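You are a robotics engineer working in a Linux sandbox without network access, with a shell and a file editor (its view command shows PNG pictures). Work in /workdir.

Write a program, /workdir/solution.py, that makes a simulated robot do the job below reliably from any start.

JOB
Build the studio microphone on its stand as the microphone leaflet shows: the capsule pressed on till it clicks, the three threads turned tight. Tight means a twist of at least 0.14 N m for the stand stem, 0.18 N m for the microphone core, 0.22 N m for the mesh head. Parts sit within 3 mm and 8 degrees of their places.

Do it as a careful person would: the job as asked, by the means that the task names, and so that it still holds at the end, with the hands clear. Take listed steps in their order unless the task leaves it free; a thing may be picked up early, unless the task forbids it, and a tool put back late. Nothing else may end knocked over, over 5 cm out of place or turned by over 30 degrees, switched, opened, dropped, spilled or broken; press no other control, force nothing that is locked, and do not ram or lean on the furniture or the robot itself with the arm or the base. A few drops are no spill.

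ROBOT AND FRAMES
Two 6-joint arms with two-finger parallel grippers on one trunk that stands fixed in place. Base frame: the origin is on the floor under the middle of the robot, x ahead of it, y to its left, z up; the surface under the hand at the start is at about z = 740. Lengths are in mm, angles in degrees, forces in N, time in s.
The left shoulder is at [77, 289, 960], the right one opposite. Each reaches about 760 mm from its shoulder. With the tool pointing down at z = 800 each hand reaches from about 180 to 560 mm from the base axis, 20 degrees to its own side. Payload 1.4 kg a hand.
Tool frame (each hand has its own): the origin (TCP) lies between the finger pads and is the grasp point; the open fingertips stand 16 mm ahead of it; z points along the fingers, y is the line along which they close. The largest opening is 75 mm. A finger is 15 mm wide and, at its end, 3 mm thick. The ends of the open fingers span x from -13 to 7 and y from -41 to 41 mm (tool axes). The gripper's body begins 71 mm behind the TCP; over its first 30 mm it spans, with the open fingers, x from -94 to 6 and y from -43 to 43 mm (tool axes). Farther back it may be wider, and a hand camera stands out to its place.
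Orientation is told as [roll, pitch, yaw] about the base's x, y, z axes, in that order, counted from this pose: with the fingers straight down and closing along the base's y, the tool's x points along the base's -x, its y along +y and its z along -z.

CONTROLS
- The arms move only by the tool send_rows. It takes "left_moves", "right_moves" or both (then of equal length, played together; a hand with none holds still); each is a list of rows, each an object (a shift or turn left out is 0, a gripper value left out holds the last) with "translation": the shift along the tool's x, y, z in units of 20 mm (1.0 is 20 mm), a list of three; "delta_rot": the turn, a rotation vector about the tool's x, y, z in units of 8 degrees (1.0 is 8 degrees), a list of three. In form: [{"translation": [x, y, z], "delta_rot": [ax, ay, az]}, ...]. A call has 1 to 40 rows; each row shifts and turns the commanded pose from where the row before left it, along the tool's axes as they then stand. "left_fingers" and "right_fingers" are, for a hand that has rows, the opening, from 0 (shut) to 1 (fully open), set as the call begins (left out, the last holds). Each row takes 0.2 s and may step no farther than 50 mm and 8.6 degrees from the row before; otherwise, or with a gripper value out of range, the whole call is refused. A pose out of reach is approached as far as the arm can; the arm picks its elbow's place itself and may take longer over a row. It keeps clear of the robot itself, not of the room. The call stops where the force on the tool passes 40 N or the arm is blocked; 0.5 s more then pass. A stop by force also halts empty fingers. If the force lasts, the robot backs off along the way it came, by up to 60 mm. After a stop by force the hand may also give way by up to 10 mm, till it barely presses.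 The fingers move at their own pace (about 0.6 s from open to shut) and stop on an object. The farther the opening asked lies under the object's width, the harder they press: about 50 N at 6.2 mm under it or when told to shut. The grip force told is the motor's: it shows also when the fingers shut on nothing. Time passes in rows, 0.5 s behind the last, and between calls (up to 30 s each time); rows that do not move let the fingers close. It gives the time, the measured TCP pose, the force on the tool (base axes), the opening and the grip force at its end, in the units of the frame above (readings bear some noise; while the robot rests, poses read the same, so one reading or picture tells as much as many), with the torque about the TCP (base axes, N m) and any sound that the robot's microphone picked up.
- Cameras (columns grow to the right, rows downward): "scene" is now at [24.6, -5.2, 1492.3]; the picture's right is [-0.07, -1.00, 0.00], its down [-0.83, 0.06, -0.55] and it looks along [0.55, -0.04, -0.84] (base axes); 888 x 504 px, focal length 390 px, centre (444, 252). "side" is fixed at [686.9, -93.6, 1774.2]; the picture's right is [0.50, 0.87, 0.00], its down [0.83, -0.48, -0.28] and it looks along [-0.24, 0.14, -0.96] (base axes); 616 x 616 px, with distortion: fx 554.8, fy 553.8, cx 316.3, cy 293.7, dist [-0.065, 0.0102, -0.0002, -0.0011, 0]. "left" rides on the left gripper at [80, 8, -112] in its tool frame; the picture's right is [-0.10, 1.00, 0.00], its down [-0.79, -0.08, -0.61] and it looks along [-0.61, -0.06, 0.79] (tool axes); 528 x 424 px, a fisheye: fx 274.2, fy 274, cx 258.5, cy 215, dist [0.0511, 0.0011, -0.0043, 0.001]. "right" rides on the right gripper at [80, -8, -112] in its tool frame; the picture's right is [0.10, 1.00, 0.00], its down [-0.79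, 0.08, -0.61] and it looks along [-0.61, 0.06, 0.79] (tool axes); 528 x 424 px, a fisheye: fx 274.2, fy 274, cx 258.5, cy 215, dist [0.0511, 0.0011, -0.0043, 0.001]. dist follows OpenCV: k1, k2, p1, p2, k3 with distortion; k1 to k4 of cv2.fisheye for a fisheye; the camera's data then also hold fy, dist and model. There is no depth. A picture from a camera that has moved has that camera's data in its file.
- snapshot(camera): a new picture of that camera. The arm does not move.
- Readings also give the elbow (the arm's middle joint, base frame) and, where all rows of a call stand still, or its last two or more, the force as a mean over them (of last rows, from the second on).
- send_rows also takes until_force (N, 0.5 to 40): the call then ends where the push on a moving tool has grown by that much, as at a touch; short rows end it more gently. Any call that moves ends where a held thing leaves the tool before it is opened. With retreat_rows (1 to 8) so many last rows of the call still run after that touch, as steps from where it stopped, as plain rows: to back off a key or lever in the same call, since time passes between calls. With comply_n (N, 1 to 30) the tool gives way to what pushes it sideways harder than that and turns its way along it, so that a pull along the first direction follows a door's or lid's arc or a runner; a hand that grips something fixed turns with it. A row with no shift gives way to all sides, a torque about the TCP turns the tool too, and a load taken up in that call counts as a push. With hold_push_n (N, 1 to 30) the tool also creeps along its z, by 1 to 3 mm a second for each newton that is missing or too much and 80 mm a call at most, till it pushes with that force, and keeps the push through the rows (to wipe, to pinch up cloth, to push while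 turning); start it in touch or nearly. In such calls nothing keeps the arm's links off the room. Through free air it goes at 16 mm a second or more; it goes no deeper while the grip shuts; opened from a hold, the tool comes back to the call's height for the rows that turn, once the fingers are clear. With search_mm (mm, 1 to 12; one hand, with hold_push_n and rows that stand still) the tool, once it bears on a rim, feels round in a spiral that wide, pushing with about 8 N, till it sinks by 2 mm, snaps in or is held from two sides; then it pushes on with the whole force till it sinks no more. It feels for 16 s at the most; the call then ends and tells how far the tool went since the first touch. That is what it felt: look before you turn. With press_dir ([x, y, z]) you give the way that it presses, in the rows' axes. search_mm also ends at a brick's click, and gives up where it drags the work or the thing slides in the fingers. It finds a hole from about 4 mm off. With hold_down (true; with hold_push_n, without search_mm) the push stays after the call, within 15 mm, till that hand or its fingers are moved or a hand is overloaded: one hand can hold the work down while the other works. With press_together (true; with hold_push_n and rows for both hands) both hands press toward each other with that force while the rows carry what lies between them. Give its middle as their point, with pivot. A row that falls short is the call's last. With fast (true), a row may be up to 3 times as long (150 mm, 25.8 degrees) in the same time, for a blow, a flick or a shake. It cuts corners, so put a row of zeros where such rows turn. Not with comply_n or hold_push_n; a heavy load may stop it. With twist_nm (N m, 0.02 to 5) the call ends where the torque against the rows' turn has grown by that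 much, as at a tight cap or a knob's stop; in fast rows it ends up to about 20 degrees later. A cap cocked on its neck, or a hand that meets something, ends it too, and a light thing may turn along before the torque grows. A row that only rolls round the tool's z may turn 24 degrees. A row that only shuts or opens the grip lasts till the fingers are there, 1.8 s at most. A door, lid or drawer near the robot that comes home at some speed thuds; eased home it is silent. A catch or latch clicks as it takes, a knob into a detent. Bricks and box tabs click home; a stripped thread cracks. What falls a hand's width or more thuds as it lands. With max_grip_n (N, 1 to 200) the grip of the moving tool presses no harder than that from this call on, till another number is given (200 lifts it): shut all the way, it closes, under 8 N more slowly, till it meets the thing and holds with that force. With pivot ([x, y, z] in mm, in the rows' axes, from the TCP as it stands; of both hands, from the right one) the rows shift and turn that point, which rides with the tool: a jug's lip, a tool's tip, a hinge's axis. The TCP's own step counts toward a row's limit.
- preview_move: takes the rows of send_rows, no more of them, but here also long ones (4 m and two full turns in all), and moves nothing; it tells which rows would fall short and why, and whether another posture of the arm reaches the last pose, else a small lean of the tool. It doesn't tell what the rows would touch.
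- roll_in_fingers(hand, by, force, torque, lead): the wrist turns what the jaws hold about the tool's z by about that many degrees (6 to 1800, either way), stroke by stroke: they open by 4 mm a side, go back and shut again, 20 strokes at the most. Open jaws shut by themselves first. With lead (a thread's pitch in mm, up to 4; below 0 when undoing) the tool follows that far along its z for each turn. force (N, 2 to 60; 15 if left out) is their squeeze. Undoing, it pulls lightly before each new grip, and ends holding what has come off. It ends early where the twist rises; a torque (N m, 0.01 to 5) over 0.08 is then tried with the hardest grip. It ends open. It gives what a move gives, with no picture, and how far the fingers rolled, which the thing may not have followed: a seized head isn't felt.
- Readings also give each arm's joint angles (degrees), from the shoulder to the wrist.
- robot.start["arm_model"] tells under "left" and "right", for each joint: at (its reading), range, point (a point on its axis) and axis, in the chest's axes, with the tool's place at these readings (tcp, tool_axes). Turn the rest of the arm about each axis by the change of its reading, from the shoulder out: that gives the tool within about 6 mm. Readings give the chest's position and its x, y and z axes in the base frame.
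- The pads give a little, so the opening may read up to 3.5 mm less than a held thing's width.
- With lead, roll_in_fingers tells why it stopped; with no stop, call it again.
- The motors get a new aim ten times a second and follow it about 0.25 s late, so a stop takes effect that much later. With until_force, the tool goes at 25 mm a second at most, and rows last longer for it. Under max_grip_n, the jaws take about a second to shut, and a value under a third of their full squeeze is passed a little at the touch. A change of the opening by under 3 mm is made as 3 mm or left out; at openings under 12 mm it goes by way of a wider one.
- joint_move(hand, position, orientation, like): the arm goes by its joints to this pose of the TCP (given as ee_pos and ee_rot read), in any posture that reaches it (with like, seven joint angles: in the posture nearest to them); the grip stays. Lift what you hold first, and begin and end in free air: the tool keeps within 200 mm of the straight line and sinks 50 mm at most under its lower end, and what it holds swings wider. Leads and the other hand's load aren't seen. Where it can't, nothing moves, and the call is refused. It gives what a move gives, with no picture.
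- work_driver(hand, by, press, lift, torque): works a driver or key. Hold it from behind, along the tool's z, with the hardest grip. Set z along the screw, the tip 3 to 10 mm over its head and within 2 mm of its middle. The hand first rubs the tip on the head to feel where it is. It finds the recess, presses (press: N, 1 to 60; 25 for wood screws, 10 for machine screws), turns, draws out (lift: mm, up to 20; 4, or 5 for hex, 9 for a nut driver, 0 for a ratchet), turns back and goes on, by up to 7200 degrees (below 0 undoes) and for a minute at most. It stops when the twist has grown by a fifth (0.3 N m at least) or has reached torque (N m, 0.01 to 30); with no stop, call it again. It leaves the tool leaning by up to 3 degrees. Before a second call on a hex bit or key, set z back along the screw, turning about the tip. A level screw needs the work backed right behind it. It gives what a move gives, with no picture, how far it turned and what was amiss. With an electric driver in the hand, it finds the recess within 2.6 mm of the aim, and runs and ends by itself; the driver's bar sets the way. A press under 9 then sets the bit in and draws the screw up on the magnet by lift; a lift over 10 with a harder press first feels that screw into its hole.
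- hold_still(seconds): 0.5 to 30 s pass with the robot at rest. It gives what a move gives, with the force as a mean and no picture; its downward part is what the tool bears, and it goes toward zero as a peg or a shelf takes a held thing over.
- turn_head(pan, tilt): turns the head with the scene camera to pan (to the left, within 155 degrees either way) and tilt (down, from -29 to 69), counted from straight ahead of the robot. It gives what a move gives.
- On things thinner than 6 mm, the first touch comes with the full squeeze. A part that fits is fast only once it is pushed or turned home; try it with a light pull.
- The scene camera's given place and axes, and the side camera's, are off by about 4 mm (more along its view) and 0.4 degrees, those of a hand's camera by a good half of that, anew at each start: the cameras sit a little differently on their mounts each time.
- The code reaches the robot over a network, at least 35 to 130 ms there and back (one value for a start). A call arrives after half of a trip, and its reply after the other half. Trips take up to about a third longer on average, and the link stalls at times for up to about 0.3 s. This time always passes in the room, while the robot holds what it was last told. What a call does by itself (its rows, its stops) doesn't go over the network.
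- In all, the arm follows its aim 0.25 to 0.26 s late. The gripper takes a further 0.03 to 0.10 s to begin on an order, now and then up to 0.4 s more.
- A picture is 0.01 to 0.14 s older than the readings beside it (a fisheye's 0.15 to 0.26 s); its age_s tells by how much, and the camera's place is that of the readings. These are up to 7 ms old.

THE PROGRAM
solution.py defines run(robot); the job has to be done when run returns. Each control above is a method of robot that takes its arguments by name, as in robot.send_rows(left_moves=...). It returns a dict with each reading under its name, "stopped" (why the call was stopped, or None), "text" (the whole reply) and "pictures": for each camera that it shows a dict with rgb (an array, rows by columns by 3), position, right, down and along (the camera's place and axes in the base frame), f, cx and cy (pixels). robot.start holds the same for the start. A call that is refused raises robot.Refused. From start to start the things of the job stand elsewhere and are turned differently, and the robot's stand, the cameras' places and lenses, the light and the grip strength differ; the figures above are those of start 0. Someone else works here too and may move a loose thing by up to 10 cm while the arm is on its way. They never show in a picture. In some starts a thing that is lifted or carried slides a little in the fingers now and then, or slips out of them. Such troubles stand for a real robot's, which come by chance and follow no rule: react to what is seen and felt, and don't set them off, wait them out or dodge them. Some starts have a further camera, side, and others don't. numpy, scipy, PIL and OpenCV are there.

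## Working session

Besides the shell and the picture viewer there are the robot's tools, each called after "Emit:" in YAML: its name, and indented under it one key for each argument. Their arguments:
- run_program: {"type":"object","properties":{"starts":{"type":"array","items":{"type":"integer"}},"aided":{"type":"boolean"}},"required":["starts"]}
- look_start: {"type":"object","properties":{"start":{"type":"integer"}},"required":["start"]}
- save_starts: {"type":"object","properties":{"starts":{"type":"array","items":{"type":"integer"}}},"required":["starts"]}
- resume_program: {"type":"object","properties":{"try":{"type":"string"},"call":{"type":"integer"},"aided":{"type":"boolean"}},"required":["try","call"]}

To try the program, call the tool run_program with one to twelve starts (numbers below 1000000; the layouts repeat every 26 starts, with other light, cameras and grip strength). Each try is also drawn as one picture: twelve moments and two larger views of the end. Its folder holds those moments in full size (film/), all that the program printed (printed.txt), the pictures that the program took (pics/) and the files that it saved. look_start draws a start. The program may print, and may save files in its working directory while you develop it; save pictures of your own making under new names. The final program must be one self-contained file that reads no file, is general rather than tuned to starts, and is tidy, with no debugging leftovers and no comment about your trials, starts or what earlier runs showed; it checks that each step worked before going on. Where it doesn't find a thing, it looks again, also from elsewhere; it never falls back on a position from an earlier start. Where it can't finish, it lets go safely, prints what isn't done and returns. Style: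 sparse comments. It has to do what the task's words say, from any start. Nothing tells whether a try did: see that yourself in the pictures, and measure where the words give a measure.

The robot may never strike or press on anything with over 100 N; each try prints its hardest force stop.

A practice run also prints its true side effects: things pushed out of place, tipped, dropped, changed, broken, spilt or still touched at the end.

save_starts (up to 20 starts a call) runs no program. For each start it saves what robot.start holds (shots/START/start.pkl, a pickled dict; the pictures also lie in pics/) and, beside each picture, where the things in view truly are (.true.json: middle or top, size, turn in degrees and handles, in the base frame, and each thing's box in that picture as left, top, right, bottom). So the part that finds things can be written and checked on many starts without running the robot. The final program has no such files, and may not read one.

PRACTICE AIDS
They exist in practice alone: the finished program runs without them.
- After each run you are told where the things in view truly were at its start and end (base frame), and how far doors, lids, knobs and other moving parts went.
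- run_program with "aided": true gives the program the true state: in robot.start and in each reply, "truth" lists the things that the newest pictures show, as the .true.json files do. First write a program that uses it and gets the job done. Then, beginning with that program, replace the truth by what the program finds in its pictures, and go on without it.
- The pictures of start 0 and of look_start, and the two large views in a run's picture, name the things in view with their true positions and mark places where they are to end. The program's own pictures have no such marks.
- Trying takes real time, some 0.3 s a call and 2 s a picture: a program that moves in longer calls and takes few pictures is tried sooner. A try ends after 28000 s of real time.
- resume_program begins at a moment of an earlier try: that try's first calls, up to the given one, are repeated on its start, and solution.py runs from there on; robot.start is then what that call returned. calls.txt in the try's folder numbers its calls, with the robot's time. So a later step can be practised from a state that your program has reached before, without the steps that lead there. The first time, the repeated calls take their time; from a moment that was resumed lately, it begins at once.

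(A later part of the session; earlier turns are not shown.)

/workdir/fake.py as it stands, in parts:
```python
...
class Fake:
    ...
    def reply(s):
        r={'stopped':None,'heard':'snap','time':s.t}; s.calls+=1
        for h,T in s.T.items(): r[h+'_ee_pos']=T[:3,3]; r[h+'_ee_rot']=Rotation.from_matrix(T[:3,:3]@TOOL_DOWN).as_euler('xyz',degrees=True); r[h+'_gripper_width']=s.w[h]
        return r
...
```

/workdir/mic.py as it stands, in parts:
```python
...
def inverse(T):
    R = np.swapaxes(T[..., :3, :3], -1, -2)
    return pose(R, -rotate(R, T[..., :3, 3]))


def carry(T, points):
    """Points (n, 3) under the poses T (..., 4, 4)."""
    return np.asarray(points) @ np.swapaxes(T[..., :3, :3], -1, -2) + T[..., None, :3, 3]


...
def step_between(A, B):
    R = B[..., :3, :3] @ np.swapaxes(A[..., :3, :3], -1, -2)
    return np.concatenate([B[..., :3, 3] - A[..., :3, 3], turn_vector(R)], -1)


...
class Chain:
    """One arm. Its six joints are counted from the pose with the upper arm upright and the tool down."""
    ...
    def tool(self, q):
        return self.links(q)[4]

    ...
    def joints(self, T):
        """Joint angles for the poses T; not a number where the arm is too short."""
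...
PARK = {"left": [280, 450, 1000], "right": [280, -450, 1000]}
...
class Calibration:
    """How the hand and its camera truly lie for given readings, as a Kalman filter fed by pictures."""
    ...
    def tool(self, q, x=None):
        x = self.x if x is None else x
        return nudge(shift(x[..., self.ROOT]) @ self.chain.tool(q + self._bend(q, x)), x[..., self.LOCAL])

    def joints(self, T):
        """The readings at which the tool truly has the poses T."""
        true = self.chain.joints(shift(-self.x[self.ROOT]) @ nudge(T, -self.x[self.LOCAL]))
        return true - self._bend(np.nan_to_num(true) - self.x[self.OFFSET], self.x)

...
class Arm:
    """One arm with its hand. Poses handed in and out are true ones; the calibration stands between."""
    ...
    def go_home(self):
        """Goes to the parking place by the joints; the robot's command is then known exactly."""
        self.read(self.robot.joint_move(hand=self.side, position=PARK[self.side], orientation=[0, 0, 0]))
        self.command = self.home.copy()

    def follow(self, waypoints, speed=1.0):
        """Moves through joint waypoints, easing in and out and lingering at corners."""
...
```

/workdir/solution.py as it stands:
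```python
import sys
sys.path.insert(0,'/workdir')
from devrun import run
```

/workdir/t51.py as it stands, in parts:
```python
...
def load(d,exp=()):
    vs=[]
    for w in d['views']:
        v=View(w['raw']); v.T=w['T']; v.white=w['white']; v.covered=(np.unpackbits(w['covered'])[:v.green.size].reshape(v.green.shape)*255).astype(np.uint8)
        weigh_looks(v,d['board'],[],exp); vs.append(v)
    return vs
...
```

Emit:
run_program:
  starts: [46,48,50,51,29,45,36,28]
  aided: true

```text
start 46: the program ran to its end; ended at 3082 s after 1273 calls; force stops 0; side effects: none; picture: runs/054_start46/film.png
truly, at the start (base frame, mm): rubber damper middle [487.0, 38.0, 757.0], turned 179.0 degrees; microphone sleeve middle [407.0, 49.0, 776.0], turned -44.0 degrees; trim ring middle [386.0, -397.0, 756.0], turned -26.0 degrees; pop shield middle [592.0, -360.0, 852.0], turned -90.0 degrees; stand stem middle [445.0, 192.0, 764.0], turned 59.0 degrees; microphone core middle [383.0, -142.0, 770.0], turned 178.0 degrees; microphone capsule middle [481.0, -305.0, 762.0], turned -33.0 degrees; mesh head middle [675.0, -244.0, 769.0], turned -72.0 degrees; microphone stand base middle [530.0, -120.0, 768.0], turned -90.0 degrees; microphone work board middle [520.0, -120.0, 754.0], turned -90.0 degrees; folded orange t-shirt middle [513.0, -560.0, 771.0], turned -89.0 degrees
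truly, at the end (base frame, mm): rubber damper middle [530.0, -118.0, 821.0], turned 163.0 degrees; microphone sleeve middle [467.0, 19.0, 776.0], turned -68.0 degrees; trim ring middle [386.0, -397.0, 756.0], turned -26.0 degrees; pop shield middle [593.0, -360.0, 852.0], turned -90.0 degrees; stand stem middle [529.0, -119.0, 805.0], turned 123.0 degrees; microphone core middle [529.0, -119.0, 872.0], turned 165.0 degrees; microphone capsule middle [481.0, -305.0, 762.0], turned -33.0 degrees; mesh head middle [676.0, -244.0, 769.0], turned -73.0 degrees; folded orange t-shirt middle [513.0, -560.0, 771.0], turned -89.0 degrees; folded orange t-shirt middle [523.0, -556.0, 750.0], turned -91.0 degrees; yellow block middle [565.0, 608.0, 752.0], turned -86.0 degrees
Trouble with the sleeve: a move of the right hand fell short (stopped in row 6 (right hand): the held thing left the tool; the commanded pose is now the measured one).
Trouble with the sleeve: the sleeve is not to be found.
Trouble with the sleeve: the sleeve is not to be found.
Trouble with the sleeve: the sleeve is not to be found.
Trouble with the sleeve: the sleeve is not to be found.
Trouble with the sleeve: the sleeve is not to be found.
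Not done: the sleeve could not be fitted. Still to fit: sleeve, trim ring, capsule, mesh head, pop shield.
calls 1273 sim 3082 real 4045 cpu 1010 MB 542

start 48: the program ran to its end; ended at 1776 s after 795 calls; force stops 0; side effects: none; picture: runs/054_start48/film.png
truly, at the start (base frame, mm): rubber damper middle [412.0, 244.0, 755.0], turned 64.0 degrees; microphone sleeve middle [410.0, 81.0, 776.0], turned -123.0 degrees; trim ring middle [380.0, -335.0, 756.0], turned -124.0 degrees; pop shield middle [542.0, -310.0, 852.0], turned -90.0 degrees; stand stem middle [344.0, -111.0, 764.0], turned -48.0 degrees; microphone core middle [508.0, 264.0, 766.0], turned 30.0 degrees; microphone capsule middle [480.0, -190.0, 762.0], turned 60.0 degrees; mesh head middle [641.0, -99.0, 763.0], turned 112.0 degrees; microphone stand base middle [480.0, -70.0, 768.0], turned -90.0 degrees; microphone work board middle [470.0, -70.0, 754.0], turned -90.0 degrees; folded orange t-shirt middle [463.0, -510.0, 771.0], turned -89.0 degrees; folded orange t-shirt middle [473.0, -506.0, 750.0], turned -91.0 degrees
truly, at the end (base frame, mm): rubber damper middle [481.0, -69.0, 821.0], turned -36.0 degrees; microphone sleeve middle [480.0, -69.0, 868.0], turned -51.0 degrees; trim ring middle [480.0, -69.0, 897.0], turned 18.0 degrees; pop shield middle [426.0, -69.0, 866.0], turned -91.0 degrees; stand stem middle [480.0, -69.0, 805.0], turned 134.0 degrees; microphone core middle [480.0, -69.0, 872.0], turned 147.0 degrees; microphone capsule middle [480.0, -69.0, 919.0], turned 71.0 degrees; mesh head middle [480.0, -69.0, 924.0], turned 108.0 degrees; folded orange t-shirt middle [463.0, -510.0, 771.0], turned -89.0 degrees; folded orange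 t-shirt middle [473.0, -506.0, 750.0], turned -91.0 degrees; yellow block middle [515.0, 658.0, 752.0], turned -86.0 degrees; red block middle [593.0, 658.0, 765.0], turned -95.0 degrees
Trouble with the sleeve: the sleeve doesn't show in the hand as it should.
The microphone is built.
calls 795 sim 1776 real 2582 cpu 250 MB 449

start 50: the program ran to its end; ended at 1560 s after 716 calls; force stops 0; side effects: none; picture: runs/054_start50/film.png
truly, at the start (base frame, mm): rubber damper middle [524.0, 232.0, 757.0], turned -106.0 degrees; microphone sleeve middle [336.0, 50.0, 776.0], turned 146.0 degrees; trim ring middle [328.0, -39.0, 754.0], turned 14.0 degrees; pop shield middle [542.0, -260.0, 852.0], turned -90.0 degrees; stand stem middle [599.0, 167.0, 764.0], turned -42.0 degrees; microphone core middle [449.0, 142.0, 772.0], turned 11.0 degrees; microphone capsule middle [596.0, -79.0, 762.0], turned -60.0 degrees; mesh head middle [437.0, -142.0, 775.0], turned -168.0 degrees; microphone stand base middle [480.0, -20.0, 768.0], turned -90.0 degrees; microphone work board middle [470.0, -20.0, 754.0], turned -90.0 degrees; folded orange t-shirt middle [463.0, -460.0, 771.0], turned -89.0 degrees; folded orange t-shirt middle [473.0, -456.0, 750.0], turned -91.0 degrees
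truly, at the end (base frame, mm): rubber damper middle [480.0, -19.0, 821.0], turned -138.0 degrees; microphone sleeve middle [481.0, -19.0, 868.0], turned 123.0 degrees; trim ring middle [481.0, -19.0, 897.0], turned 167.0 degrees; pop shield middle [426.0, -18.0, 866.0], turned -91.0 degrees; stand stem middle [480.0, -19.0, 805.0], turned 109.0 degrees; microphone core middle [480.0, -19.0, 872.0], turned 78.0 degrees; microphone capsule middle [480.0, -19.0, 919.0], turned -72.0 degrees; mesh head middle [480.0, -19.0, 924.0], turned -171.0 degrees; folded orange t-shirt middle [463.0, -460.0, 771.0], turned -89.0 degrees; folded orange t-shirt middle [473.0, -456.0, 750.0], turned -91.0 degrees; yellow block middle [515.0, 708.0, 752.0], turned -86.0 degrees; earplug case middle [480.0, -745.0, 749.0], turned -2.0 degrees
The microphone is built.
calls 716 sim 1560 real 2288 cpu 227 MB 454

start 51: the program ran to its end; ended at 1541 s after 660 calls; force stops 0; side effects: none; picture: runs/054_start51/film.png
truly, at the start (base frame, mm): rubber damper middle [290.0, 226.0, 757.0], turned -67.0 degrees; microphone sleeve middle [602.0, 244.0, 761.0], turned -94.0 degrees; trim ring middle [278.0, -54.0, 754.0], turned 60.0 degrees; pop shield middle [492.0, -210.0, 852.0], turned -90.0 degrees; stand stem middle [387.0, 320.0, 764.0], turned -16.0 degrees; microphone core middle [503.0, 325.0, 771.0], turned 33.0 degrees; microphone capsule middle [575.0, -10.0, 750.0], turned -56.0 degrees; mesh head middle [521.0, -121.0, 775.0], turned 50.0 degrees; folded orange t-shirt middle [413.0, -410.0, 771.0], turned -89.0 degrees; folded orange t-shirt middle [423.0, -405.0, 750.0], turned -91.0 degrees; microphone stand base middle [430.0,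 30.0, 768.0], turned -90.0 degrees; microphone work board middle [420.0, 30.0, 754.0], turned -90.0 degrees; earplug case middle [430.0, -695.0, 749.0], turned -2.0 degrees; orange t-shirt middle [665.0, -455.0, 778.0], its own corners (two of the hem, then the upper outer ends) [[653.0, -474.0, 745.0], [663.0, -423.0, 746.0], [636.0, -367.0, 745.0], [727.0, -505.0, 745.0]], the middle of its top edge [658.0, -430.0, 813.0], 18% lying open; card tray middle [665.0, -445.0, 762.0], turned -90.0 degrees
truly, at the end (base frame, mm): rubber damper middle [430.0, 30.0, 821.0], turned -73.0 degrees; microphone sleeve middle [430.0, 30.0, 868.0], turned 152.0 degrees; trim ring middle [430.0, 31.0, 897.0], turned 174.0 degrees; pop shield middle [376.0, 32.0, 866.0], turned -91.0 degrees; stand stem middle [430.0, 30.0, 805.0], turned 159.0 degrees; microphone core middle [430.0, 30.0, 872.0], turned 146.0 degrees; microphone capsule middle [430.0, 30.0, 919.0], turned -43.0 degrees; mesh head middle [430.0, 30.0, 924.0], turned 122.0 degrees; folded orange t-shirt middle [413.0, -410.0, 771.0], turned -89.0 degrees; folded orange t-shirt middle [423.0, -405.0, 750.0], turned -91.0 degrees; earplug case middle [430.0, -695.0, 749.0], turned -2.0 degrees; yellow block middle [465.0, 758.0, 752.0], turned -86.0 degrees; orange t-shirt middle [665.0, -455.0, 778.0], its own corners (two of the hem, then the upper outer ends) [[653.0, -474.0, 745.0], [663.0, -423.0, 746.0], [636.0, -367.0, 745.0], [727.0, -505.0, 745.0]], the middle of its top edge [658.0, -430.0, 813.0], 18% lying open
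The microphone is built.
calls 660 sim 1541 real 2193 cpu 209 MB 366

start 29: the program ran to its end; ended at 1630 s after 767 calls; force stops 0; side effects: none; picture: runs/054_start29/film.png
truly, at the start (base frame, mm): rubber damper middle [518.0, 292.0, 757.0], turned 176.0 degrees; microphone sleeve middle [408.0, 30.0, 776.0], turned -56.0 degrees; trim ring middle [411.0, -249.0, 756.0], turned 107.0 degrees; pop shield middle [592.0, -210.0, 852.0], turned -90.0 degrees; stand stem middle [499.0, 363.0, 752.0], turned 108.0 degrees; microphone core middle [421.0, 284.0, 772.0], turned -14.0 degrees; microphone capsule middle [439.0, -88.0, 762.0], turned -124.0 degrees; mesh head middle [704.0, -128.0, 762.0], turned 93.0 degrees; folded orange t-shirt middle [513.0, -410.0, 771.0], turned -89.0 degrees; folded orange t-shirt middle [523.0, -406.0, 750.0], turned -91.0 degrees; microphone stand base middle [530.0, 30.0, 768.0], turned -90.0 degrees; microphone work board middle [520.0, 30.0, 754.0], turned -90.0 degrees; earplug case middle [530.0, -695.0, 749.0], turned -2.0 degrees
truly, at the end (base frame, mm): rubber damper middle [532.0, 29.0, 821.0], turned 134.0 degrees; microphone sleeve middle [532.0, 29.0, 868.0], turned -50.0 degrees; trim ring middle [531.0, 29.0, 897.0], turned 138.0 degrees; pop shield middle [478.0, 30.0, 866.0], turned -90.0 degrees; stand stem middle [532.0, 29.0, 805.0], turned 104.0 degrees; microphone core middle [532.0, 29.0, 872.0], turned 120.0 degrees; microphone capsule middle [532.0, 29.0, 919.0], turned -109.0 degrees; mesh head middle [532.0, 29.0, 924.0], turned 34.0 degrees; folded orange t-shirt middle [513.0, -410.0, 771.0], turned -89.0 degrees; folded orange t-shirt middle [523.0,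 -406.0, 750.0], turned -91.0 degrees; earplug case middle [530.0, -695.0, 749.0], turned -2.0 degrees
The microphone is built.
calls 767 sim 1630 real 2393 cpu 194 MB 415

start 45: the program ran to its end; ended at 2227 s after 996 calls; force stops 0; side effects: none; picture: runs/054_start45/film.png
truly, at the start (base frame, mm): rubber damper middle [478.0, 218.0, 757.0], turned -146.0 degrees; microphone sleeve middle [677.0, 163.0, 776.0], turned -26.0 degrees; trim ring middle [440.0, -260.0, 756.0], turned 136.0 degrees; pop shield middle [642.0, -310.0, 852.0], turned -90.0 degrees; stand stem middle [450.0, 142.0, 764.0], turned 90.0 degrees; microphone core middle [533.0, 122.0, 772.0], turned -60.0 degrees; microphone capsule middle [562.0, -237.0, 762.0], turned 15.0 degrees; mesh head middle [693.0, -56.0, 775.0], turned 80.0 degrees; folded orange t-shirt middle [563.0, -510.0, 771.0], turned -89.0 degrees; folded orange t-shirt middle [573.0, -506.0, 750.0], turned -91.0 degrees
truly, at the end (base frame, mm): rubber damper middle [580.0, -71.0, 821.0], turned -171.0 degrees; microphone sleeve middle [580.0, -70.0, 868.0], turned -53.0 degrees; trim ring middle [580.0, -71.0, 897.0], turned 141.0 degrees; pop shield middle [525.0, -70.0, 866.0], turned -90.0 degrees; stand stem middle [579.0, -71.0, 805.0], turned -129.0 degrees; microphone core middle [579.0, -71.0, 872.0], turned 140.0 degrees; microphone capsule middle [579.0, -71.0, 919.0], turned 31.0 degrees; mesh head middle [579.0, -71.0, 924.0], turned 45.0 degrees; folded orange t-shirt middle [563.0, -510.0, 771.0], turned -89.0 degrees; folded orange t-shirt middle [573.0, -506.0, 750.0], turned -91.0 degrees
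Trouble with the stand stem: a move of the left hand fell short (stopped in row 8 (left hand): the held thing left the tool; the commanded pose is now the measured one).
Trouble with the sleeve: the sleeve doesn't enter.
The microphone is built.
calls 996 sim 2227 real 3104 cpu 285 MB 431

start 36: the program ran to its end; ended at 1969 s after 887 calls; force stops 0; side effects: none; picture: runs/054_start36/film.png
truly, at the start (base frame, mm): rubber damper middle [395.0, 61.0, 757.0], turned -161.0 degrees; microphone sleeve middle [466.0, 83.0, 776.0], turned -153.0 degrees; trim ring middle [419.0, -200.0, 756.0], turned 91.0 degrees; pop shield middle [592.0, -360.0, 852.0], turned -90.0 degrees; stand stem middle [616.0, 61.0, 764.0], turned -77.0 degrees; microphone core middle [383.0, -14.0, 770.0], turned 118.0 degrees; microphone capsule middle [521.0, -270.0, 762.0], turned 12.0 degrees; mesh head middle [637.0, -296.0, 775.0], turned 79.0 degrees; microphone stand base middle [530.0, -120.0, 768.0], turned -90.0 degrees; microphone work board middle [520.0, -120.0, 754.0], turned -90.0 degrees; yellow block middle [565.0, 608.0, 752.0], turned -86.0 degrees; folded orange t-shirt middle [513.0, -560.0, 771.0], turned -89.0 degrees; folded orange t-shirt middle [523.0, -556.0, 750.0], turned -91.0 degrees
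truly, at the end (base frame, mm): rubber damper middle [530.0, -119.0, 821.0], turned -166.0 degrees; microphone sleeve middle [531.0, -120.0, 868.0], turned -176.0 degrees; trim ring middle [531.0, -120.0, 897.0], turned 72.0 degrees; pop shield middle [476.0, -119.0, 866.0], turned -90.0 degrees; stand stem middle [530.0, -120.0, 805.0], turned -121.0 degrees; microphone core middle [530.0, -120.0, 872.0], turned -159.0 degrees; microphone capsule middle [530.0, -120.0, 919.0], turned 22.0 degrees; mesh head middle [530.0, -120.0, 924.0], turned 168.0 degrees; folded orange t-shirt middle [513.0, -560.0, 771.0], turned -89.0 degrees; folded orange t-shirt middle [523.0, -556.0, 750.0], turned -91.0 degrees; yellow block middle [565.0, 608.0, 752.0], turned -86.0 degrees
Trouble with the stand stem: a move of the left hand fell short (stopped in row 7 (left hand): the held thing left the tool; the commanded pose is now the measured one).
Trouble with the microphone core: the microphone core is not screwed down tight.
Trouble with the microphone core: the microphone core is not screwed down tight.
The microphone is built.
calls 887 sim 1969 real 2703 cpu 249 MB 416

start 28: the program ran to its end; ended at 1492 s after 678 calls; force stops 0; side effects: none; picture: runs/054_start28/film.png
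truly, at the start (base frame, mm): rubber damper middle [277.0, 265.0, 753.0], turned -80.0 degrees; microphone sleeve middle [502.0, 330.0, 776.0], turned -23.0 degrees; trim ring middle [289.0, -205.0, 756.0], turned 144.0 degrees; pop shield middle [492.0, -210.0, 852.0], turned -90.0 degrees; stand stem middle [309.0, 363.0, 752.0], turned 116.0 degrees; microphone core middle [400.0, 325.0, 770.0], turned -153.0 degrees; microphone capsule middle [472.0, 147.0, 762.0], turned 98.0 degrees; mesh head middle [511.0, -129.0, 775.0], turned 101.0 degrees; microphone stand base middle [430.0, 30.0, 768.0], turned -90.0 degrees; microphone work board middle [420.0, 30.0, 754.0], turned -90.0 degrees
truly, at the end (base frame, mm): rubber damper middle [432.0, 31.0, 821.0], turned 178.0 degrees; microphone sleeve middle [432.0, 30.0, 868.0], turned -63.0 degrees; trim ring middle [432.0, 31.0, 897.0], turned 114.0 degrees; pop shield middle [378.0, 31.0, 866.0], turned -91.0 degrees; stand stem middle [432.0, 30.0, 805.0], turned -66.0 degrees; microphone core middle [432.0, 30.0, 872.0], turned 143.0 degrees; microphone capsule middle [432.0, 30.0, 919.0], turned 82.0 degrees; mesh head middle [432.0, 30.0, 924.0], turned 145.0 degrees; folded orange t-shirt middle [413.0, -410.0, 771.0], turned -89.0 degrees; folded orange t-shirt middle [423.0, -405.0, 750.0], turned -91.0 degrees; earplug case middle [430.0, -695.0, 749.0], turned -2.0 degrees; yellow block middle [465.0, 758.0, 752.0], turned -86.0 degrees; orange t-shirt middle [665.0, -455.0, 778.0], its own corners (two of the hem, then the upper outer ends) [[653.0, -474.0, 745.0], [663.0, -423.0, 746.0], [636.0, -367.0, 745.0], [727.0, -505.0, 745.0]], the middle of its top edge [658.0, -430.0, 813.0], 18%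 lying open
The microphone is built.
calls 678 sim 1492 real 2228 cpu 195 MB 394
```

```bash
cd /workdir; grep -v stroke runs/054_start46/log.txt | awk 'f||/DONE microphone core/{f=1;print}' | cut -c1-220 | head -70
```

```text
 345  720 1233 DONE microphone core TRUE [0. 0. 0.] y165 t0 real 1233
 350  732 1246 survey
 352  743 1259 confirm sleeve True e1.16 c1.93 s397 err [-0.4  0.1  0.3] 1deg TRUE [407.  49. 776.] y-45 t0
 352  743 1261 plan sleeve right lean 35 w 44 [16.2  0.  29.1] cost 0.0 spin 50 askew 0 None
 357  758 1274 confirm sleeve True e1.08 c0.98 s309 err [-0.4  0.2  0.2] 1deg TRUE [407.  49. 776.] y-45 t0
 360  766 1280 took sleeve w 43.2 lean 34.9 [16.7 -0.  29.8] F 16.1
 362  770 1285    !! None stopped in row 6 (right hand): the held thing left the tool; the commanded pose is now the measured one
 363  772 1286   TROUBLE a move of the right hand fell short (stopped in row 6 (right hand): the held thing left the tool; the commanded pose is now the measured one) < halt run follow travel hover put_on
 363  772 1286 PRINT Trouble with the sleeve: a move of the right hand fell short (stopped in row 6 (right hand): the held thing left the tool; the commanded pose is now the measured one).
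 363  772 1286 withdraw
 371  784 1299 survey sleeve:None
 372  784 1308 survey sleeve:None
 396  832 1378 seek sleeve err [-3. -4.  1.] 82deg
 398  854 1397 confirm sleeve True e0.31 c0.64 s49 err [ 1.7 -5.9 -1.6] 89deg TRUE [467.  19. 776.] y-68 t0
 398  854 1398 plan sleeve left lean 60 w 44 [21.9  0.  22.3] cost 0.0 spin 0 askew 0 None
 401  864 1407 confirm sleeve False  err [ 1.8 -5.7 -1.6] 89deg TRUE [467.  19. 776.] y-68 t0
 404  870 1417 survey sleeve:None
 428  913 1479 seek sleeve err [ 6.5 -5.5 -0.6] 86deg
 430  934 1493 confirm sleeve True e0.30 c1.09 s64 err [  5.1 -10.8  -1.7] 89deg TRUE [467.  19. 776.] y-68 t0
 430  934 1494 plan sleeve left lean 60 w 44 [30.5  0.  27.3] cost 0.1 spin 0 askew 0 None
 432  942 1502 confirm sleeve False  err [  5.4 -10.6  -1.7] 89deg TRUE [467.  19. 776.] y-68 t0
 435  949 1513 survey sleeve:None
 459  991 1582 seek sleeve err [-1.5 -2.5 -0.8] 87deg
 461 1010 1599 confirm sleeve True e0.28 c1.01 s54 err [  4.7 -10.9  -1.8] 90deg TRUE [467.  19. 776.] y-68 t0
 461 1010 1600 plan sleeve left lean 60 w 44 [30.5  0.  27.3] cost 0.1 spin 345 askew 0 None
 463 1018 1610 confirm sleeve True e0.36 c0.01 s31 err [ 7.4 -3.8 -2. ] 90deg TRUE [467.  19. 776.] y-68 t0
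 465 1025 1618 confirm sleeve True e0.46 c1.14 s123 err [ 2.4 -3.1 -0.9] 87deg TRUE [467.  19. 776.] y-68 t0
 465 1025 1620 plan sleeve left lean 60 w 44 [21.9  0.  22.3] cost 0.0 spin 0 askew 0 None
 467 1035 1629 confirm sleeve True e0.47 c-0.75 s30 err [0.3 3.5 1.9] 80deg TRUE [467.  19. 776.] y-68 t0
 469 1040 1636 confirm sleeve True e0.23 c-0.11 s-8 err [10.7  2.9 -1.9] 90deg TRUE [467.  19. 776.] y-68 t0
 469 1040 1637 plan sleeve left lean 60 w 44 [30.5  0.  27.3] cost 0.1 spin 10 askew 0 None
 471 1047 1645 confirm sleeve False  err [10.9  2.9 -1.9] 90deg TRUE [467.  19. 776.] y-68 t0
 474 1053 1655 survey sleeve:None
 498 1096 1727 seek sleeve err [-1.8 -4.1  1.1] 82deg
 500 1117 1743 confirm sleeve True e0.28 c0.49 s32 err [  5. -11.  -2.] 90deg TRUE [467.  19. 776.] y-68 t0
 500 1117 1744 plan sleeve left lean 55 w 44 [29.4  0.  29.3] cost 0.1 spin 345 askew 0 None
 502 1125 1754 confirm sleeve True e0.37 c0.17 s39 err [ 7.5 -5.5 -1.9] 90deg TRUE [467.  19. 776.] y-68 t0
 504 1132 1763 confirm sleeve True e0.32 c0.89 s63 err [ -2.1 -12.1  -1.9] 90deg TRUE [467.  19. 776.] y-68 t0
 504 1132 1764 plan sleeve right lean 55 w 44 [29.4  0.  29.3] cost 0.1 spin 0 askew 0 None
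 508 1148 1778 confirm sleeve True e0.51 c-0.65 s50 err [ 8.5 -1.6 -0.7] 87deg TRUE [467.  19. 776.] y-68 t0
 512 1161 1793 confirm sleeve False e0.26 c1.10 s55 err [ 8.1 -1.5 -0.7] 87deg TRUE [467.  19. 776.] y-68 t0
 515 1168 1808 survey sleeve:None
 539 1211 1878 seek sleeve None
 540 1211 1889 survey sleeve:None
 564 1272 1955 seek sleeve None
 565 1272 1969 survey sleeve:None
 589 1331 2036 seek sleeve None
 590 1331 2046 survey sleeve:None
 614 1390 2107 seek sleeve None
 614 1390 2107   TROUBLE the sleeve is not to be found < find fetch put_on fit build run
 614 1390 2107 PRINT Trouble with the sleeve: the sleeve is not to be found.
 614 1390 2107 withdraw
 617 1409 2122 survey sleeve:None
 618 1409 2132 survey sleeve:None
 642 1457 2203 seek sleeve err [-1.  -0.8  1.2] 82deg
 644 1480 2220 confirm sleeve False e0.30 c1.07 s69 err [-1.  -0.1  1.2] 82deg TRUE [467.  19. 776.] y-68 t0
 647 1487 2231 survey sleeve:None
 671 1530 2294 seek sleeve None
 672 1530 2308 survey sleeve:None
 696 1590 2374 seek sleeve None
 697 1590 2386 survey sleeve:None
 721 1650 2442 seek sleeve None
 722 1650 2453 survey sleeve:None
 746 1709 2516 seek sleeve None
 746 1709 2516   TROUBLE the sleeve is not to be found < find fetch put_on fit build run
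 746 1709 2516 PRINT Trouble with the sleeve: the sleeve is not to be found.
 746 1709 2516 withdraw
 749 1730 2532 survey sleeve:None
 750 1730 2541 survey sleeve:None head:err [ 7.1 -2.5 -4.4] 76deg
 774 1779 2599 seek sleeve err [-1.7 -4.3  0.9] 83deg
```

View /workdir/runs/054_start46/film.png

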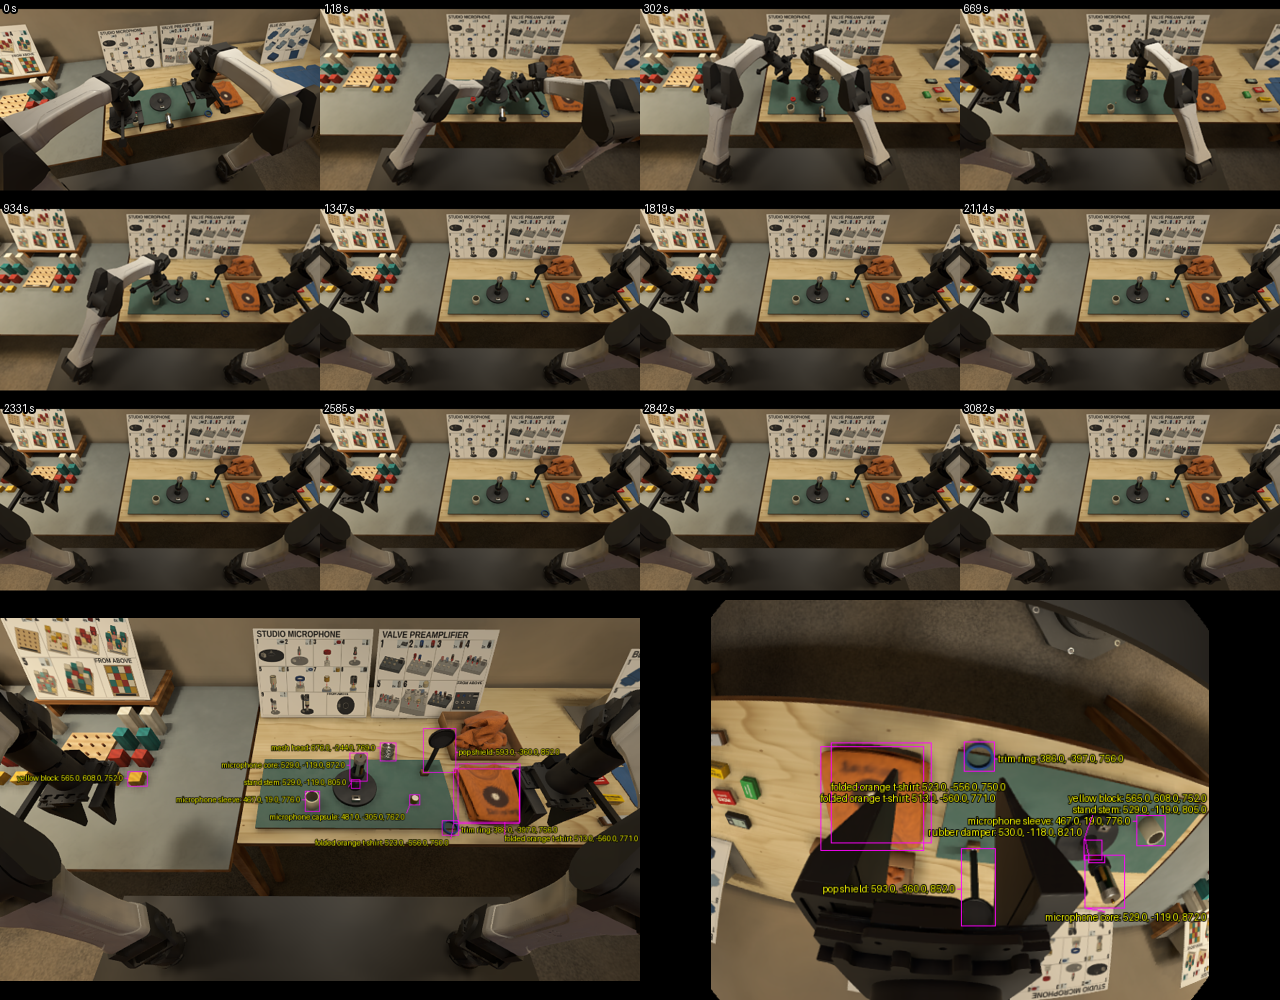

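```bash
cd /workdir; cat pic.py | head -20; python3 pic.py 054 46 398 401 371; echo; grep -v stroke runs/054_start36/log.txt | awk 'f||/DONE rubber damper/{f=1;print}' | awk '{print} /DONE microphone core/{exit}' | cut -c1-230
```

```text
import sys,glob,cv2,numpy as np,re
# pic.py RUN START call call ... -> pics/a.png (pictures of these snapshot calls)
d=glob.glob(f'runs/{int(sys.argv[1]):03d}_start{sys.argv[2]}')[0]
snaps=[int(l.split()[0]) for l in open(d+'/calls.txt') if 'snapshot' in l]
fs=sorted((f for f in glob.glob(d+'/pics/*.png') if not f.split('/')[-1].startswith('000')),key=lambda f:int(f.split('/')[-1].split('_')[0]))
assert len(fs)==len(snaps),(len(fs),len(snaps))
ims=[]
for c in map(int,sys.argv[3:]):
    k=max(i for i,s in enumerate(snaps) if s<=c); im=cv2.imread(fs[k])
    im=cv2.resize(im,(747,424))[:,110:638] if 'scene' in fs[k] else im[::-1,::-1]
    im=(255*(im/255.)**.75).astype(np.uint8).copy(); cv2.putText(im,'%d %s'%(snaps[k],fs[k].split('/')[-1]),(30,20),0,.6,(0,255,255),2); ims.append(im)
n=min(3,len(ims))
while len(ims)%n: ims.append(ims[0]*0)
cv2.imwrite('pics/a.png',np.vstack([np.hstack(ims[i:i+n]) for i in range(0,len(ims),n)]))

 274  611  968 DONE rubber damper TRUE [0. 0. 0.] y-166 t0 real 968
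 279  624  984 survey
 281  636  999 confirm microphone core True e0.80 c0.62 s265 err [-2.2 -0.4  1.4] 40deg TRUE [382. -14. 769.] y119 t98
 281  636  999 plan microphone core right lean 60 w 35 [40.9  0.  33.3] cost 0.0 spin 0 askew 0 None
 283  643 1008 confirm microphone core True e0.64 c0.69 s188 err [-1.8  0.7  1.1] 41deg TRUE [382. -14. 769.] y119 t98
 287  654 1018 took microphone core w 35.1 lean 60.2 [41.6 -0.  33.1] F 28.8
 292  667 1043   fit microphone core prior [-5.7  1.1 15.8] tilt [1.7 0.8] -> [-6.3  0.8 17.7] tilt [2.7 1.4] e 0.64 c 0.49 anch [-0.2 -0.1 -0.8] [0.6 0.2 0. ] TRUE [-6.  1. 17.] y-146 t3
 298  679 1069   fit microphone core prior [-1.7 -2.8 10.4] tilt [0.4 0.2] -> [-1.2 -2.6 10.3] tilt [0.5 0.5] e 0.56 c 0.53 anch [-0.1 -0.  -0.4] [ 0.1  0.2 -0.4] TRUE [ 0. -2. 10.] y-147 t1
 304  691 1088   fit microphone core prior [-1.7  0.5 11.6] tilt [0.2 0.2] -> [-1.6  0.3 11.6] tilt [-0.1 -0. ] e 0.58 c 0.53 anch [-0.3  0.5 -0.2] [0.4 0.  0.2] TRUE [ 0.  1. 11.] y-146 t0
 309  701 1105   fit microphone core prior [ 0.4 -1.  13.9] tilt [-0.1  0. ] -> [-0.3 -1.6 14. ] tilt [ 0.1 -0. ] e 0.59 c 0.53 anch [ 0.1 -0.4 -0.2] [ 0.2 -0.   0.2] TRUE [ 2.  0. 13.] y-146 t0
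 316  734 1161  felt microphone core 4 [0.2 1.6 0.2] w 35.1
 316  734 1161  lower from [0.3 1.6 9.7] tilt [ 0. -0.]
 321  748 1185  lowered [0.  2.3 8.8] tilt [ 0.3 -0.1] effort [ 0.8 -0.3 -4.5  0.1 -0.2  0. ]
 323  748 1190   fit microphone core prior [ 0.2  1.3 10.8] tilt [ 0.  -0.3] -> [3.3 2.8 9.8] tilt [1.4 0.7] e 0.57 c 0.57 anch [ 0.4 -0.7  0. ] [0.2 0.1 0. ] TRUE [ 3.  3. 10.] y-146 t0
 326  752 1200   fit microphone core prior [ 1.6  2.6 11. ] tilt [2.4 1.1] -> [-1.3  0.9 12.1] tilt [1.2 0.4] e 0.60 c 0.46 anch [ 0.1 -0.2  0. ] [0. 0. 0.] TRUE [ 1.  2. 11.] y-146 t1
 330  759 1212   fit microphone core prior [ 0.5  1.4 13.5] tilt [ 0.3 -0.1] -> [ 1.8  1.9 13.4] tilt [-0.1 -0.4] e 0.59 c 0.52 anch [-0.2  0.3 -0.2] [-0.2 -0.1  0.2] TRUE [ 3.  3. 12.] y-145 t0
 334  775 1231  felt microphone core 1 [-1.3 -1.6 -5.1] w 35.1
 334  775 1231  lower from [-0.8 -1.4  4.4] tilt [0.7 0.3]
 334  775 1231  lowered [-0.8 -1.4  4.4] tilt [0.7 0.3] effort [-0.8 -0.8 -0.1  0.   0.1  0.1]
 336  775 1236   fit microphone core prior [-0.8 -0.9  4.8] tilt [0.5 0.1] -> [-2.1 -1.5  4.7] tilt [-1.1 -0.7] e 0.56 c 0.57 anch [-0.2  0.1 -0.4] [ 0.2  0.1 -0.2] TRUE [0. 0. 4.] y-145 t0
 339  782 1243  reach right microphone core lean 10 [11.6  0.  53.8] 35.0
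 340  786 1246    LEAD at park left [ 0.3 -0.1 -0.7  1.1  0.4  0.4]
 446  980 1501   fit microphone core prior [0. 0. 0.] tilt [0. 0.] -> [-0.1 -2.9 -0.2] tilt [-0.6 -5.9] e 0.62 c 0.60 anch [-0.6 -0.2  0.3] [ 0.6  0.1 -0.2] TRUE [0. 0. 0.] y-158 t0
 446  980 1501   TROUBLE the microphone core is not screwed down tight < screw fit build run
 446  980 1501 PRINT Trouble with the microphone core: the microphone core is not screwed down tight.
 446  980 1501 withdraw
 459 1010 1529   fit microphone core prior [0. 0. 0.] tilt [0. 0.] -> [-0.3 -0.8  0.9] tilt [ 0.3 -0. ] e 0.65 c 0.79 anch [ 0.  -0.6  0.7] [-0.1 -0.4 -0.5] TRUE [0. 0. 0.] y-158 t0
 459 1010 1530  reach right microphone core lean 10 [11.6  0.  53.8] 35.0
 485 1066 1591   fit microphone core prior [0. 0. 0.] tilt [0. 0.] -> [4.2 0.4 1.9] tilt [1.6 5.7] e 0.55 c 0.00 anch [0.4 0.6 0. ] [ 0.2  0.6 -2.5] TRUE [4. 2. 2.] y-158 t3
 485 1066 1591   TROUBLE the microphone core is not screwed down tight < screw fit build run
 485 1066 1591 PRINT Trouble with the microphone core: the microphone core is not screwed down tight.
 485 1066 1591 withdraw
 498 1095 1625   fit microphone core prior [0. 0. 0.] tilt [0. 0.] -> [ 0.  -0.7  0.5] tilt [-0.1  0.3] e 0.66 c 0.81 anch [0.8 0.  0.8] [ 0.1 -0.5 -0.5] TRUE [0. 0. 0.] y-159 t0
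 498 1095 1626  reach right microphone core lean 10 [11.6  0.  53.8] 35.0
 521 1144 1686   fit microphone core prior [0. 0. 0.] tilt [0. 0.] -> [ 0.2 -0.2  0.1] tilt [-0.4 -1.1] e 0.61 c 0.47 anch [-0.6 -0.6  0.1] [ 0.6  0.2 -0.6] TRUE [0. 0. 0.] y-158 t0
 521 1144 1686 DONE microphone core TRUE [0. 0. 0.] y-158 t0 real 1686
```

View /workdir/pics/a.png

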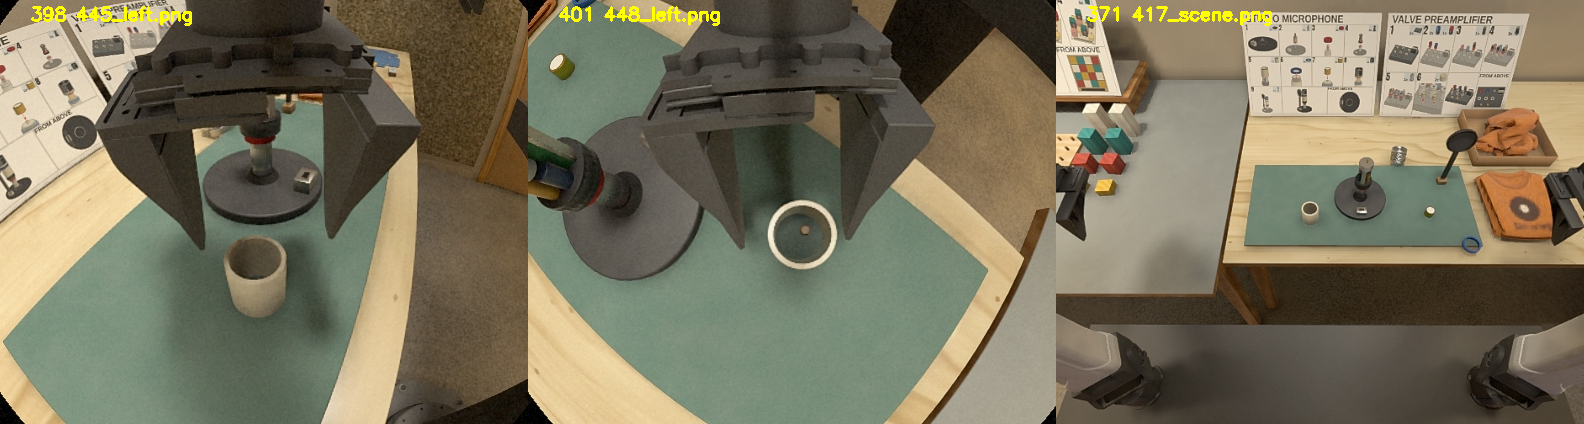

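```bash
cd /workdir; python3 pic.py 054 36 445 446 459 484 485 521; sed -n '436,447p;478,490p' runs/054_start36/calls.txt | cut -c1-200; awk '$1>=425 && $1<=486' runs/054_start36/log.txt | grep stroke | cut -c1-100
```

```text
436 966.6 s send_rows
437 967.6 s send_rows
438 968.4 s send_rows
439 969.2 s send_rows
440 970.0 s send_rows
441 971.6 s send_rows
442 972.8 s send_rows
443 975.4 s send_rows
444 979.9 s send_rows
445 979.9 s snapshot
446 980.0 s snapshot
447 983.5 s send_rows
478 1055.0 s send_rows
479 1055.8 s send_rows
480 1057.4 s send_rows
481 1058.6 s send_rows
482 1061.0 s send_rows
483 1065.6 s send_rows
484 1065.7 s snapshot
485 1065.8 s snapshot
486 1069.5 s send_rows
487 1072.5 s send_rows
488 1077.0 s send_rows
489 1077.8 s joint_move
490 1082.6 s send_rows
 429  954 1459   stroke right 35.0 1110.0 True M 0.50 w 34.9
 440  970 1486   stroke right 15.0 1125.0 True M 0.44 w 34.9
 472 1044 1560   stroke right 5.0 1130.0 True M 0.40 w 35.3
 479 1056 1573   stroke right 5.0 1135.0 True M 0.41 w 35.3
```

View /workdir/pics/a.png

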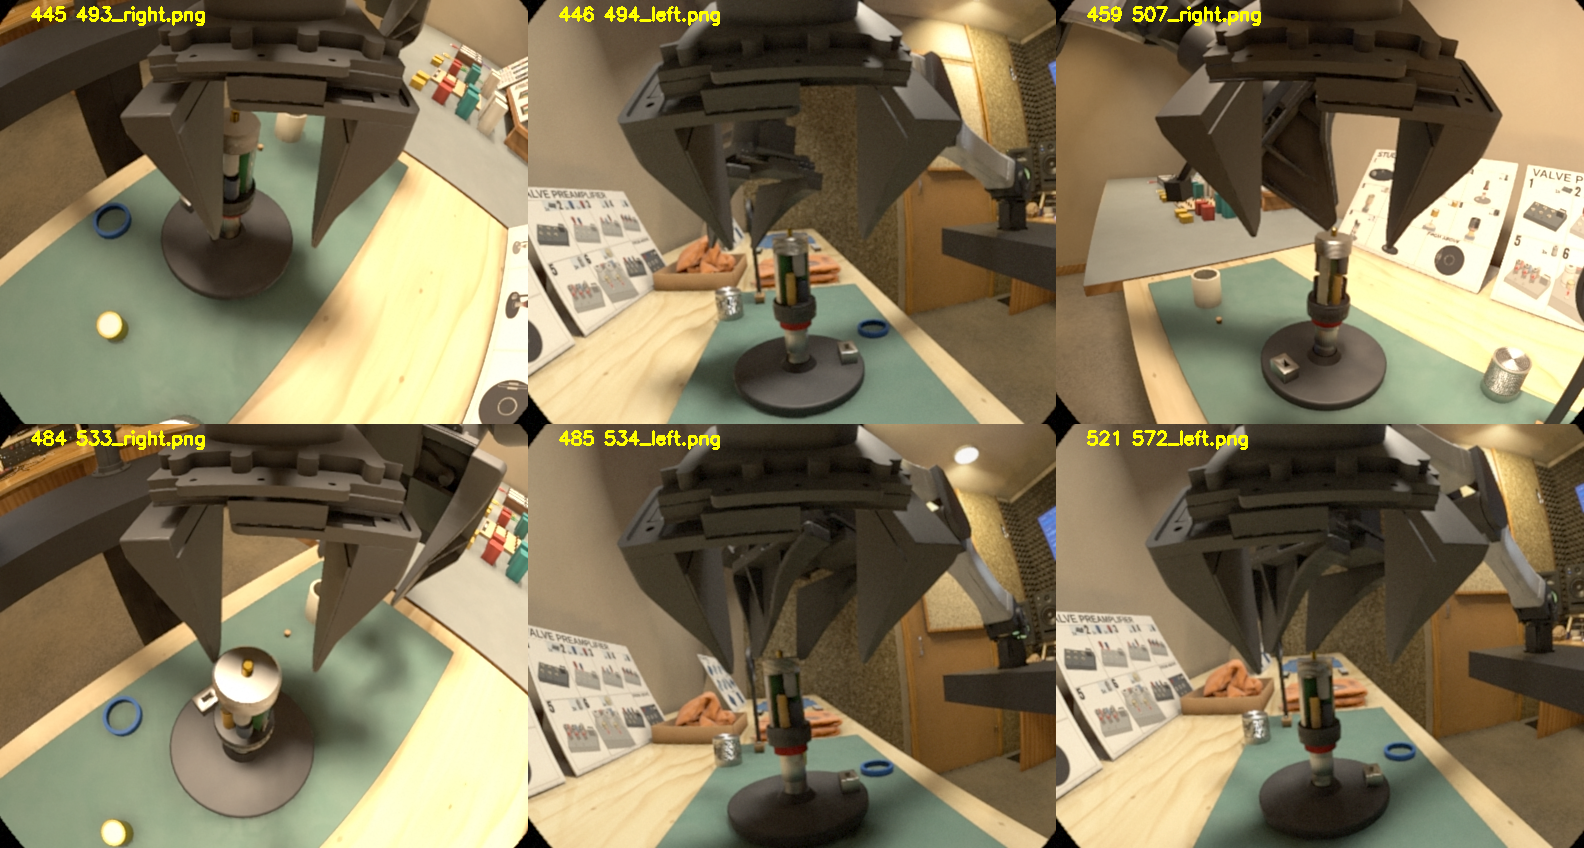

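```bash
cd /workdir; cat > t60.py <<'E'
import pickle,glob,sys,numpy as np
from mic import *
np.set_printoptions(precision=1,suppress=True,linewidth=200)
S=pickle.load(open('shots/0/start.pkl','rb'))
for d in sys.argv[1:]:
    D=pickle.load(open(d+'/dump.pkl','rb')); out=[]
    for e in D:
        if e['held']: continue
        v=e['views'][0]; side=v['side']; ch=Chain(S,side); c=Calibration(ch,side)
        T=v['T']@inverse(c.nominal_mount)
        p=carry(inverse(T),[e['T'][:3,3]+Z*40])[0]
        if e['name'] in('stand stem','microphone core','mesh head'): print(d[5:],e['call'],e['name'][-4:],side,'part in tool',p,'q',ch.joints(T))
E
python3 t60.py runs/054_start*
```

```text
054_start28 156 stem left part in tool [14.3  1.  57.5] q [-34.   47.2 -28.6 -15.1   9.9 104.6]
054_start28 337 core left part in tool [-60.1   0.1  36.3] q [-39.   48.9 -37.1 -10.8   2.3 112.3]
054_start28 618 head left part in tool [-65.6  -2.4  11.4] q [-44.2  40.8 -31.9 -10.5  14.6  81.2]
054_start29 197 stem left part in tool [ 0.  -1.6 33.8] q [-33.5  57.7 -40.4 -30.6  22.1  57.5]
054_start29 394 core left part in tool [27.   1.6 67.1] q [-35.9  48.8 -42.8 -27.2  28.1  49.8]
054_start29 717 head left part in tool [21.8  3.  54.2] q [-39.5  43.4 -42.9 -26.7  38.   51.1]
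054_start36 226 stem right part in tool [13.7  3.  55.9] q [ 22.8  59.1 -50.1  -6.3   9.2 108.6]
054_start36 446 core right part in tool [-73.3  38.8  32.8] q [ 17.7   nan   nan   nan   2.1 105.3]
054_start36 459 core left part in tool [52.9  6.6 56.6] q [-42.2  43.  -21.9 -74.7  -2.3  -1.7]
054_start36 485 core right part in tool [10.3 20.1 57.9] q [ 26.4  58.9 -61.3  -0.7   1.7 103.8]
054_start36 498 core left part in tool [-2.   5.4 85. ] q [-42.1  42.5 -25.5 -57.8  -1.5  -2.2]
054_start36 521 core right part in tool [-10.2  28.7  62.7] q [ 24.7  61.6 -67.5   1.    1.4 109.7]
054_start36 820 head right part in tool [-66.2   4.9  14.4] q [ 11.5  52.7 -52.1  -5.1  18.9  75.3]
054_start45 234 stem right part in tool [23.4 -0.4 52.5] q [ 18.8  59.2 -46.8 -34.4  27.3  47.4]
054_start45 463 core right part in tool [25.6  0.5 71.7] q [ 15.8  65.  -72.7 -12.5  34.4  56.9]
054_start45 943 head right part in tool [22.6 -0.2 33.4] q [ 19.5  49.5 -51.  -32.   24.6  33.1]
054_start46 148 stem right part in tool [19.3 -2.4 52.6] q [ 27.9  55.5 -41.7 -11.9   2.  105.2]
054_start46 345 core right part in tool [-47.7  -4.9  81.1] q [ 15.2  46.3 -40.6 -11.5  13.5  66.9]
054_start48 142 stem right part in tool [13.8 -3.  53.9] q [ 31.2  50.3 -33.4 -13.5   9.9 101.1]
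054_start48 328 core right part in tool [56.5 10.9 71. ] q [ 36.5  47.4 -45.6  -3.1   9.2  95.7]
054_start48 745 head right part in tool [-65.3  14.2  -3.7] q [ 26.   51.5 -49.9  -5.3   2.5  99.1]
054_start50 162 stem right part in tool [11.3  8.5 61.7] q [ 35.8   nan   nan   nan   9.6 107.2]
054_start50 372 core right part in tool [-56.5  -1.   36.6] q [ 26.9  60.5 -56.7  -5.2  14.7  80.8]
054_start50 667 head right part in tool [ 9.7 -2.1 39.9] q [30.5  nan  nan  nan 20.6 52.4]
054_start51 136 stem left part in tool [17.7  3.3 54.8] q [-33.4  46.7 -27.3 -15.9   9.9 103.9]
054_start51 309 core left part in tool [18.1 -0.1 74. ] q [-33.8  44.6 -40.   -2.6   9.9 102.2]
054_start51 602 head left part in tool [-65.8  12.   12.1] q [-39.3  51.6 -53.6   1.2   2.2 104.8]
```

```bash
cd /workdir; cat > exp5.py <<'E'
from dev import *
import mic
from mic import *
def run(robot):
    np.set_printoptions(precision=1,suppress=True,linewidth=200)
    pair=[]; pair+=[Arm(robot,s,pair) for s in PARK]
    for a in pair: a.go_home()
    a=pair[1]
    print(robot.start['arm_model']['right']['range'])
    def go(q,speed=.5):
        try: a.follow([np.array(q,float)],speed)
        except Trouble as t: print('T',t)
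        print(np.array(q,float),'read-cmd',a.q-q,'tool',step_between(a.chain.tool(np.array(q,float)),a.chain.tool(a.q))[:3],'F',np.array(a.reply['right_wrist_force']),[k for k in a.reply if 'reach' in k or 'near' in k or 'limit' in k])
    go([20,30,-25,-20,5,104],1)
    for q in ([20,50,-45,-10,5,104],[20,50,-45,-6,5,104],[20,50,-45,-4,5,104],[20,50,-45,-2.5,5,104],[20,55,-52,-6,5,104],[20,55,-52,-2.5,5,104],[20,58,-58,-6,5,104],[20,58,-58,-2.5,2,104],[20,60,-63,-6,2,104],[20,60,-63,-2.5,2,104],[20,61,-67,-2.5,2,104],[20,50,-45,-10,5,104]):
        go(q)
    print(a.reply['text'])
E
printf 'import sys\nsys.path.insert(0,"/workdir")\nfrom exp5 import run\n' > solution.py
```

```text
(no output)
```

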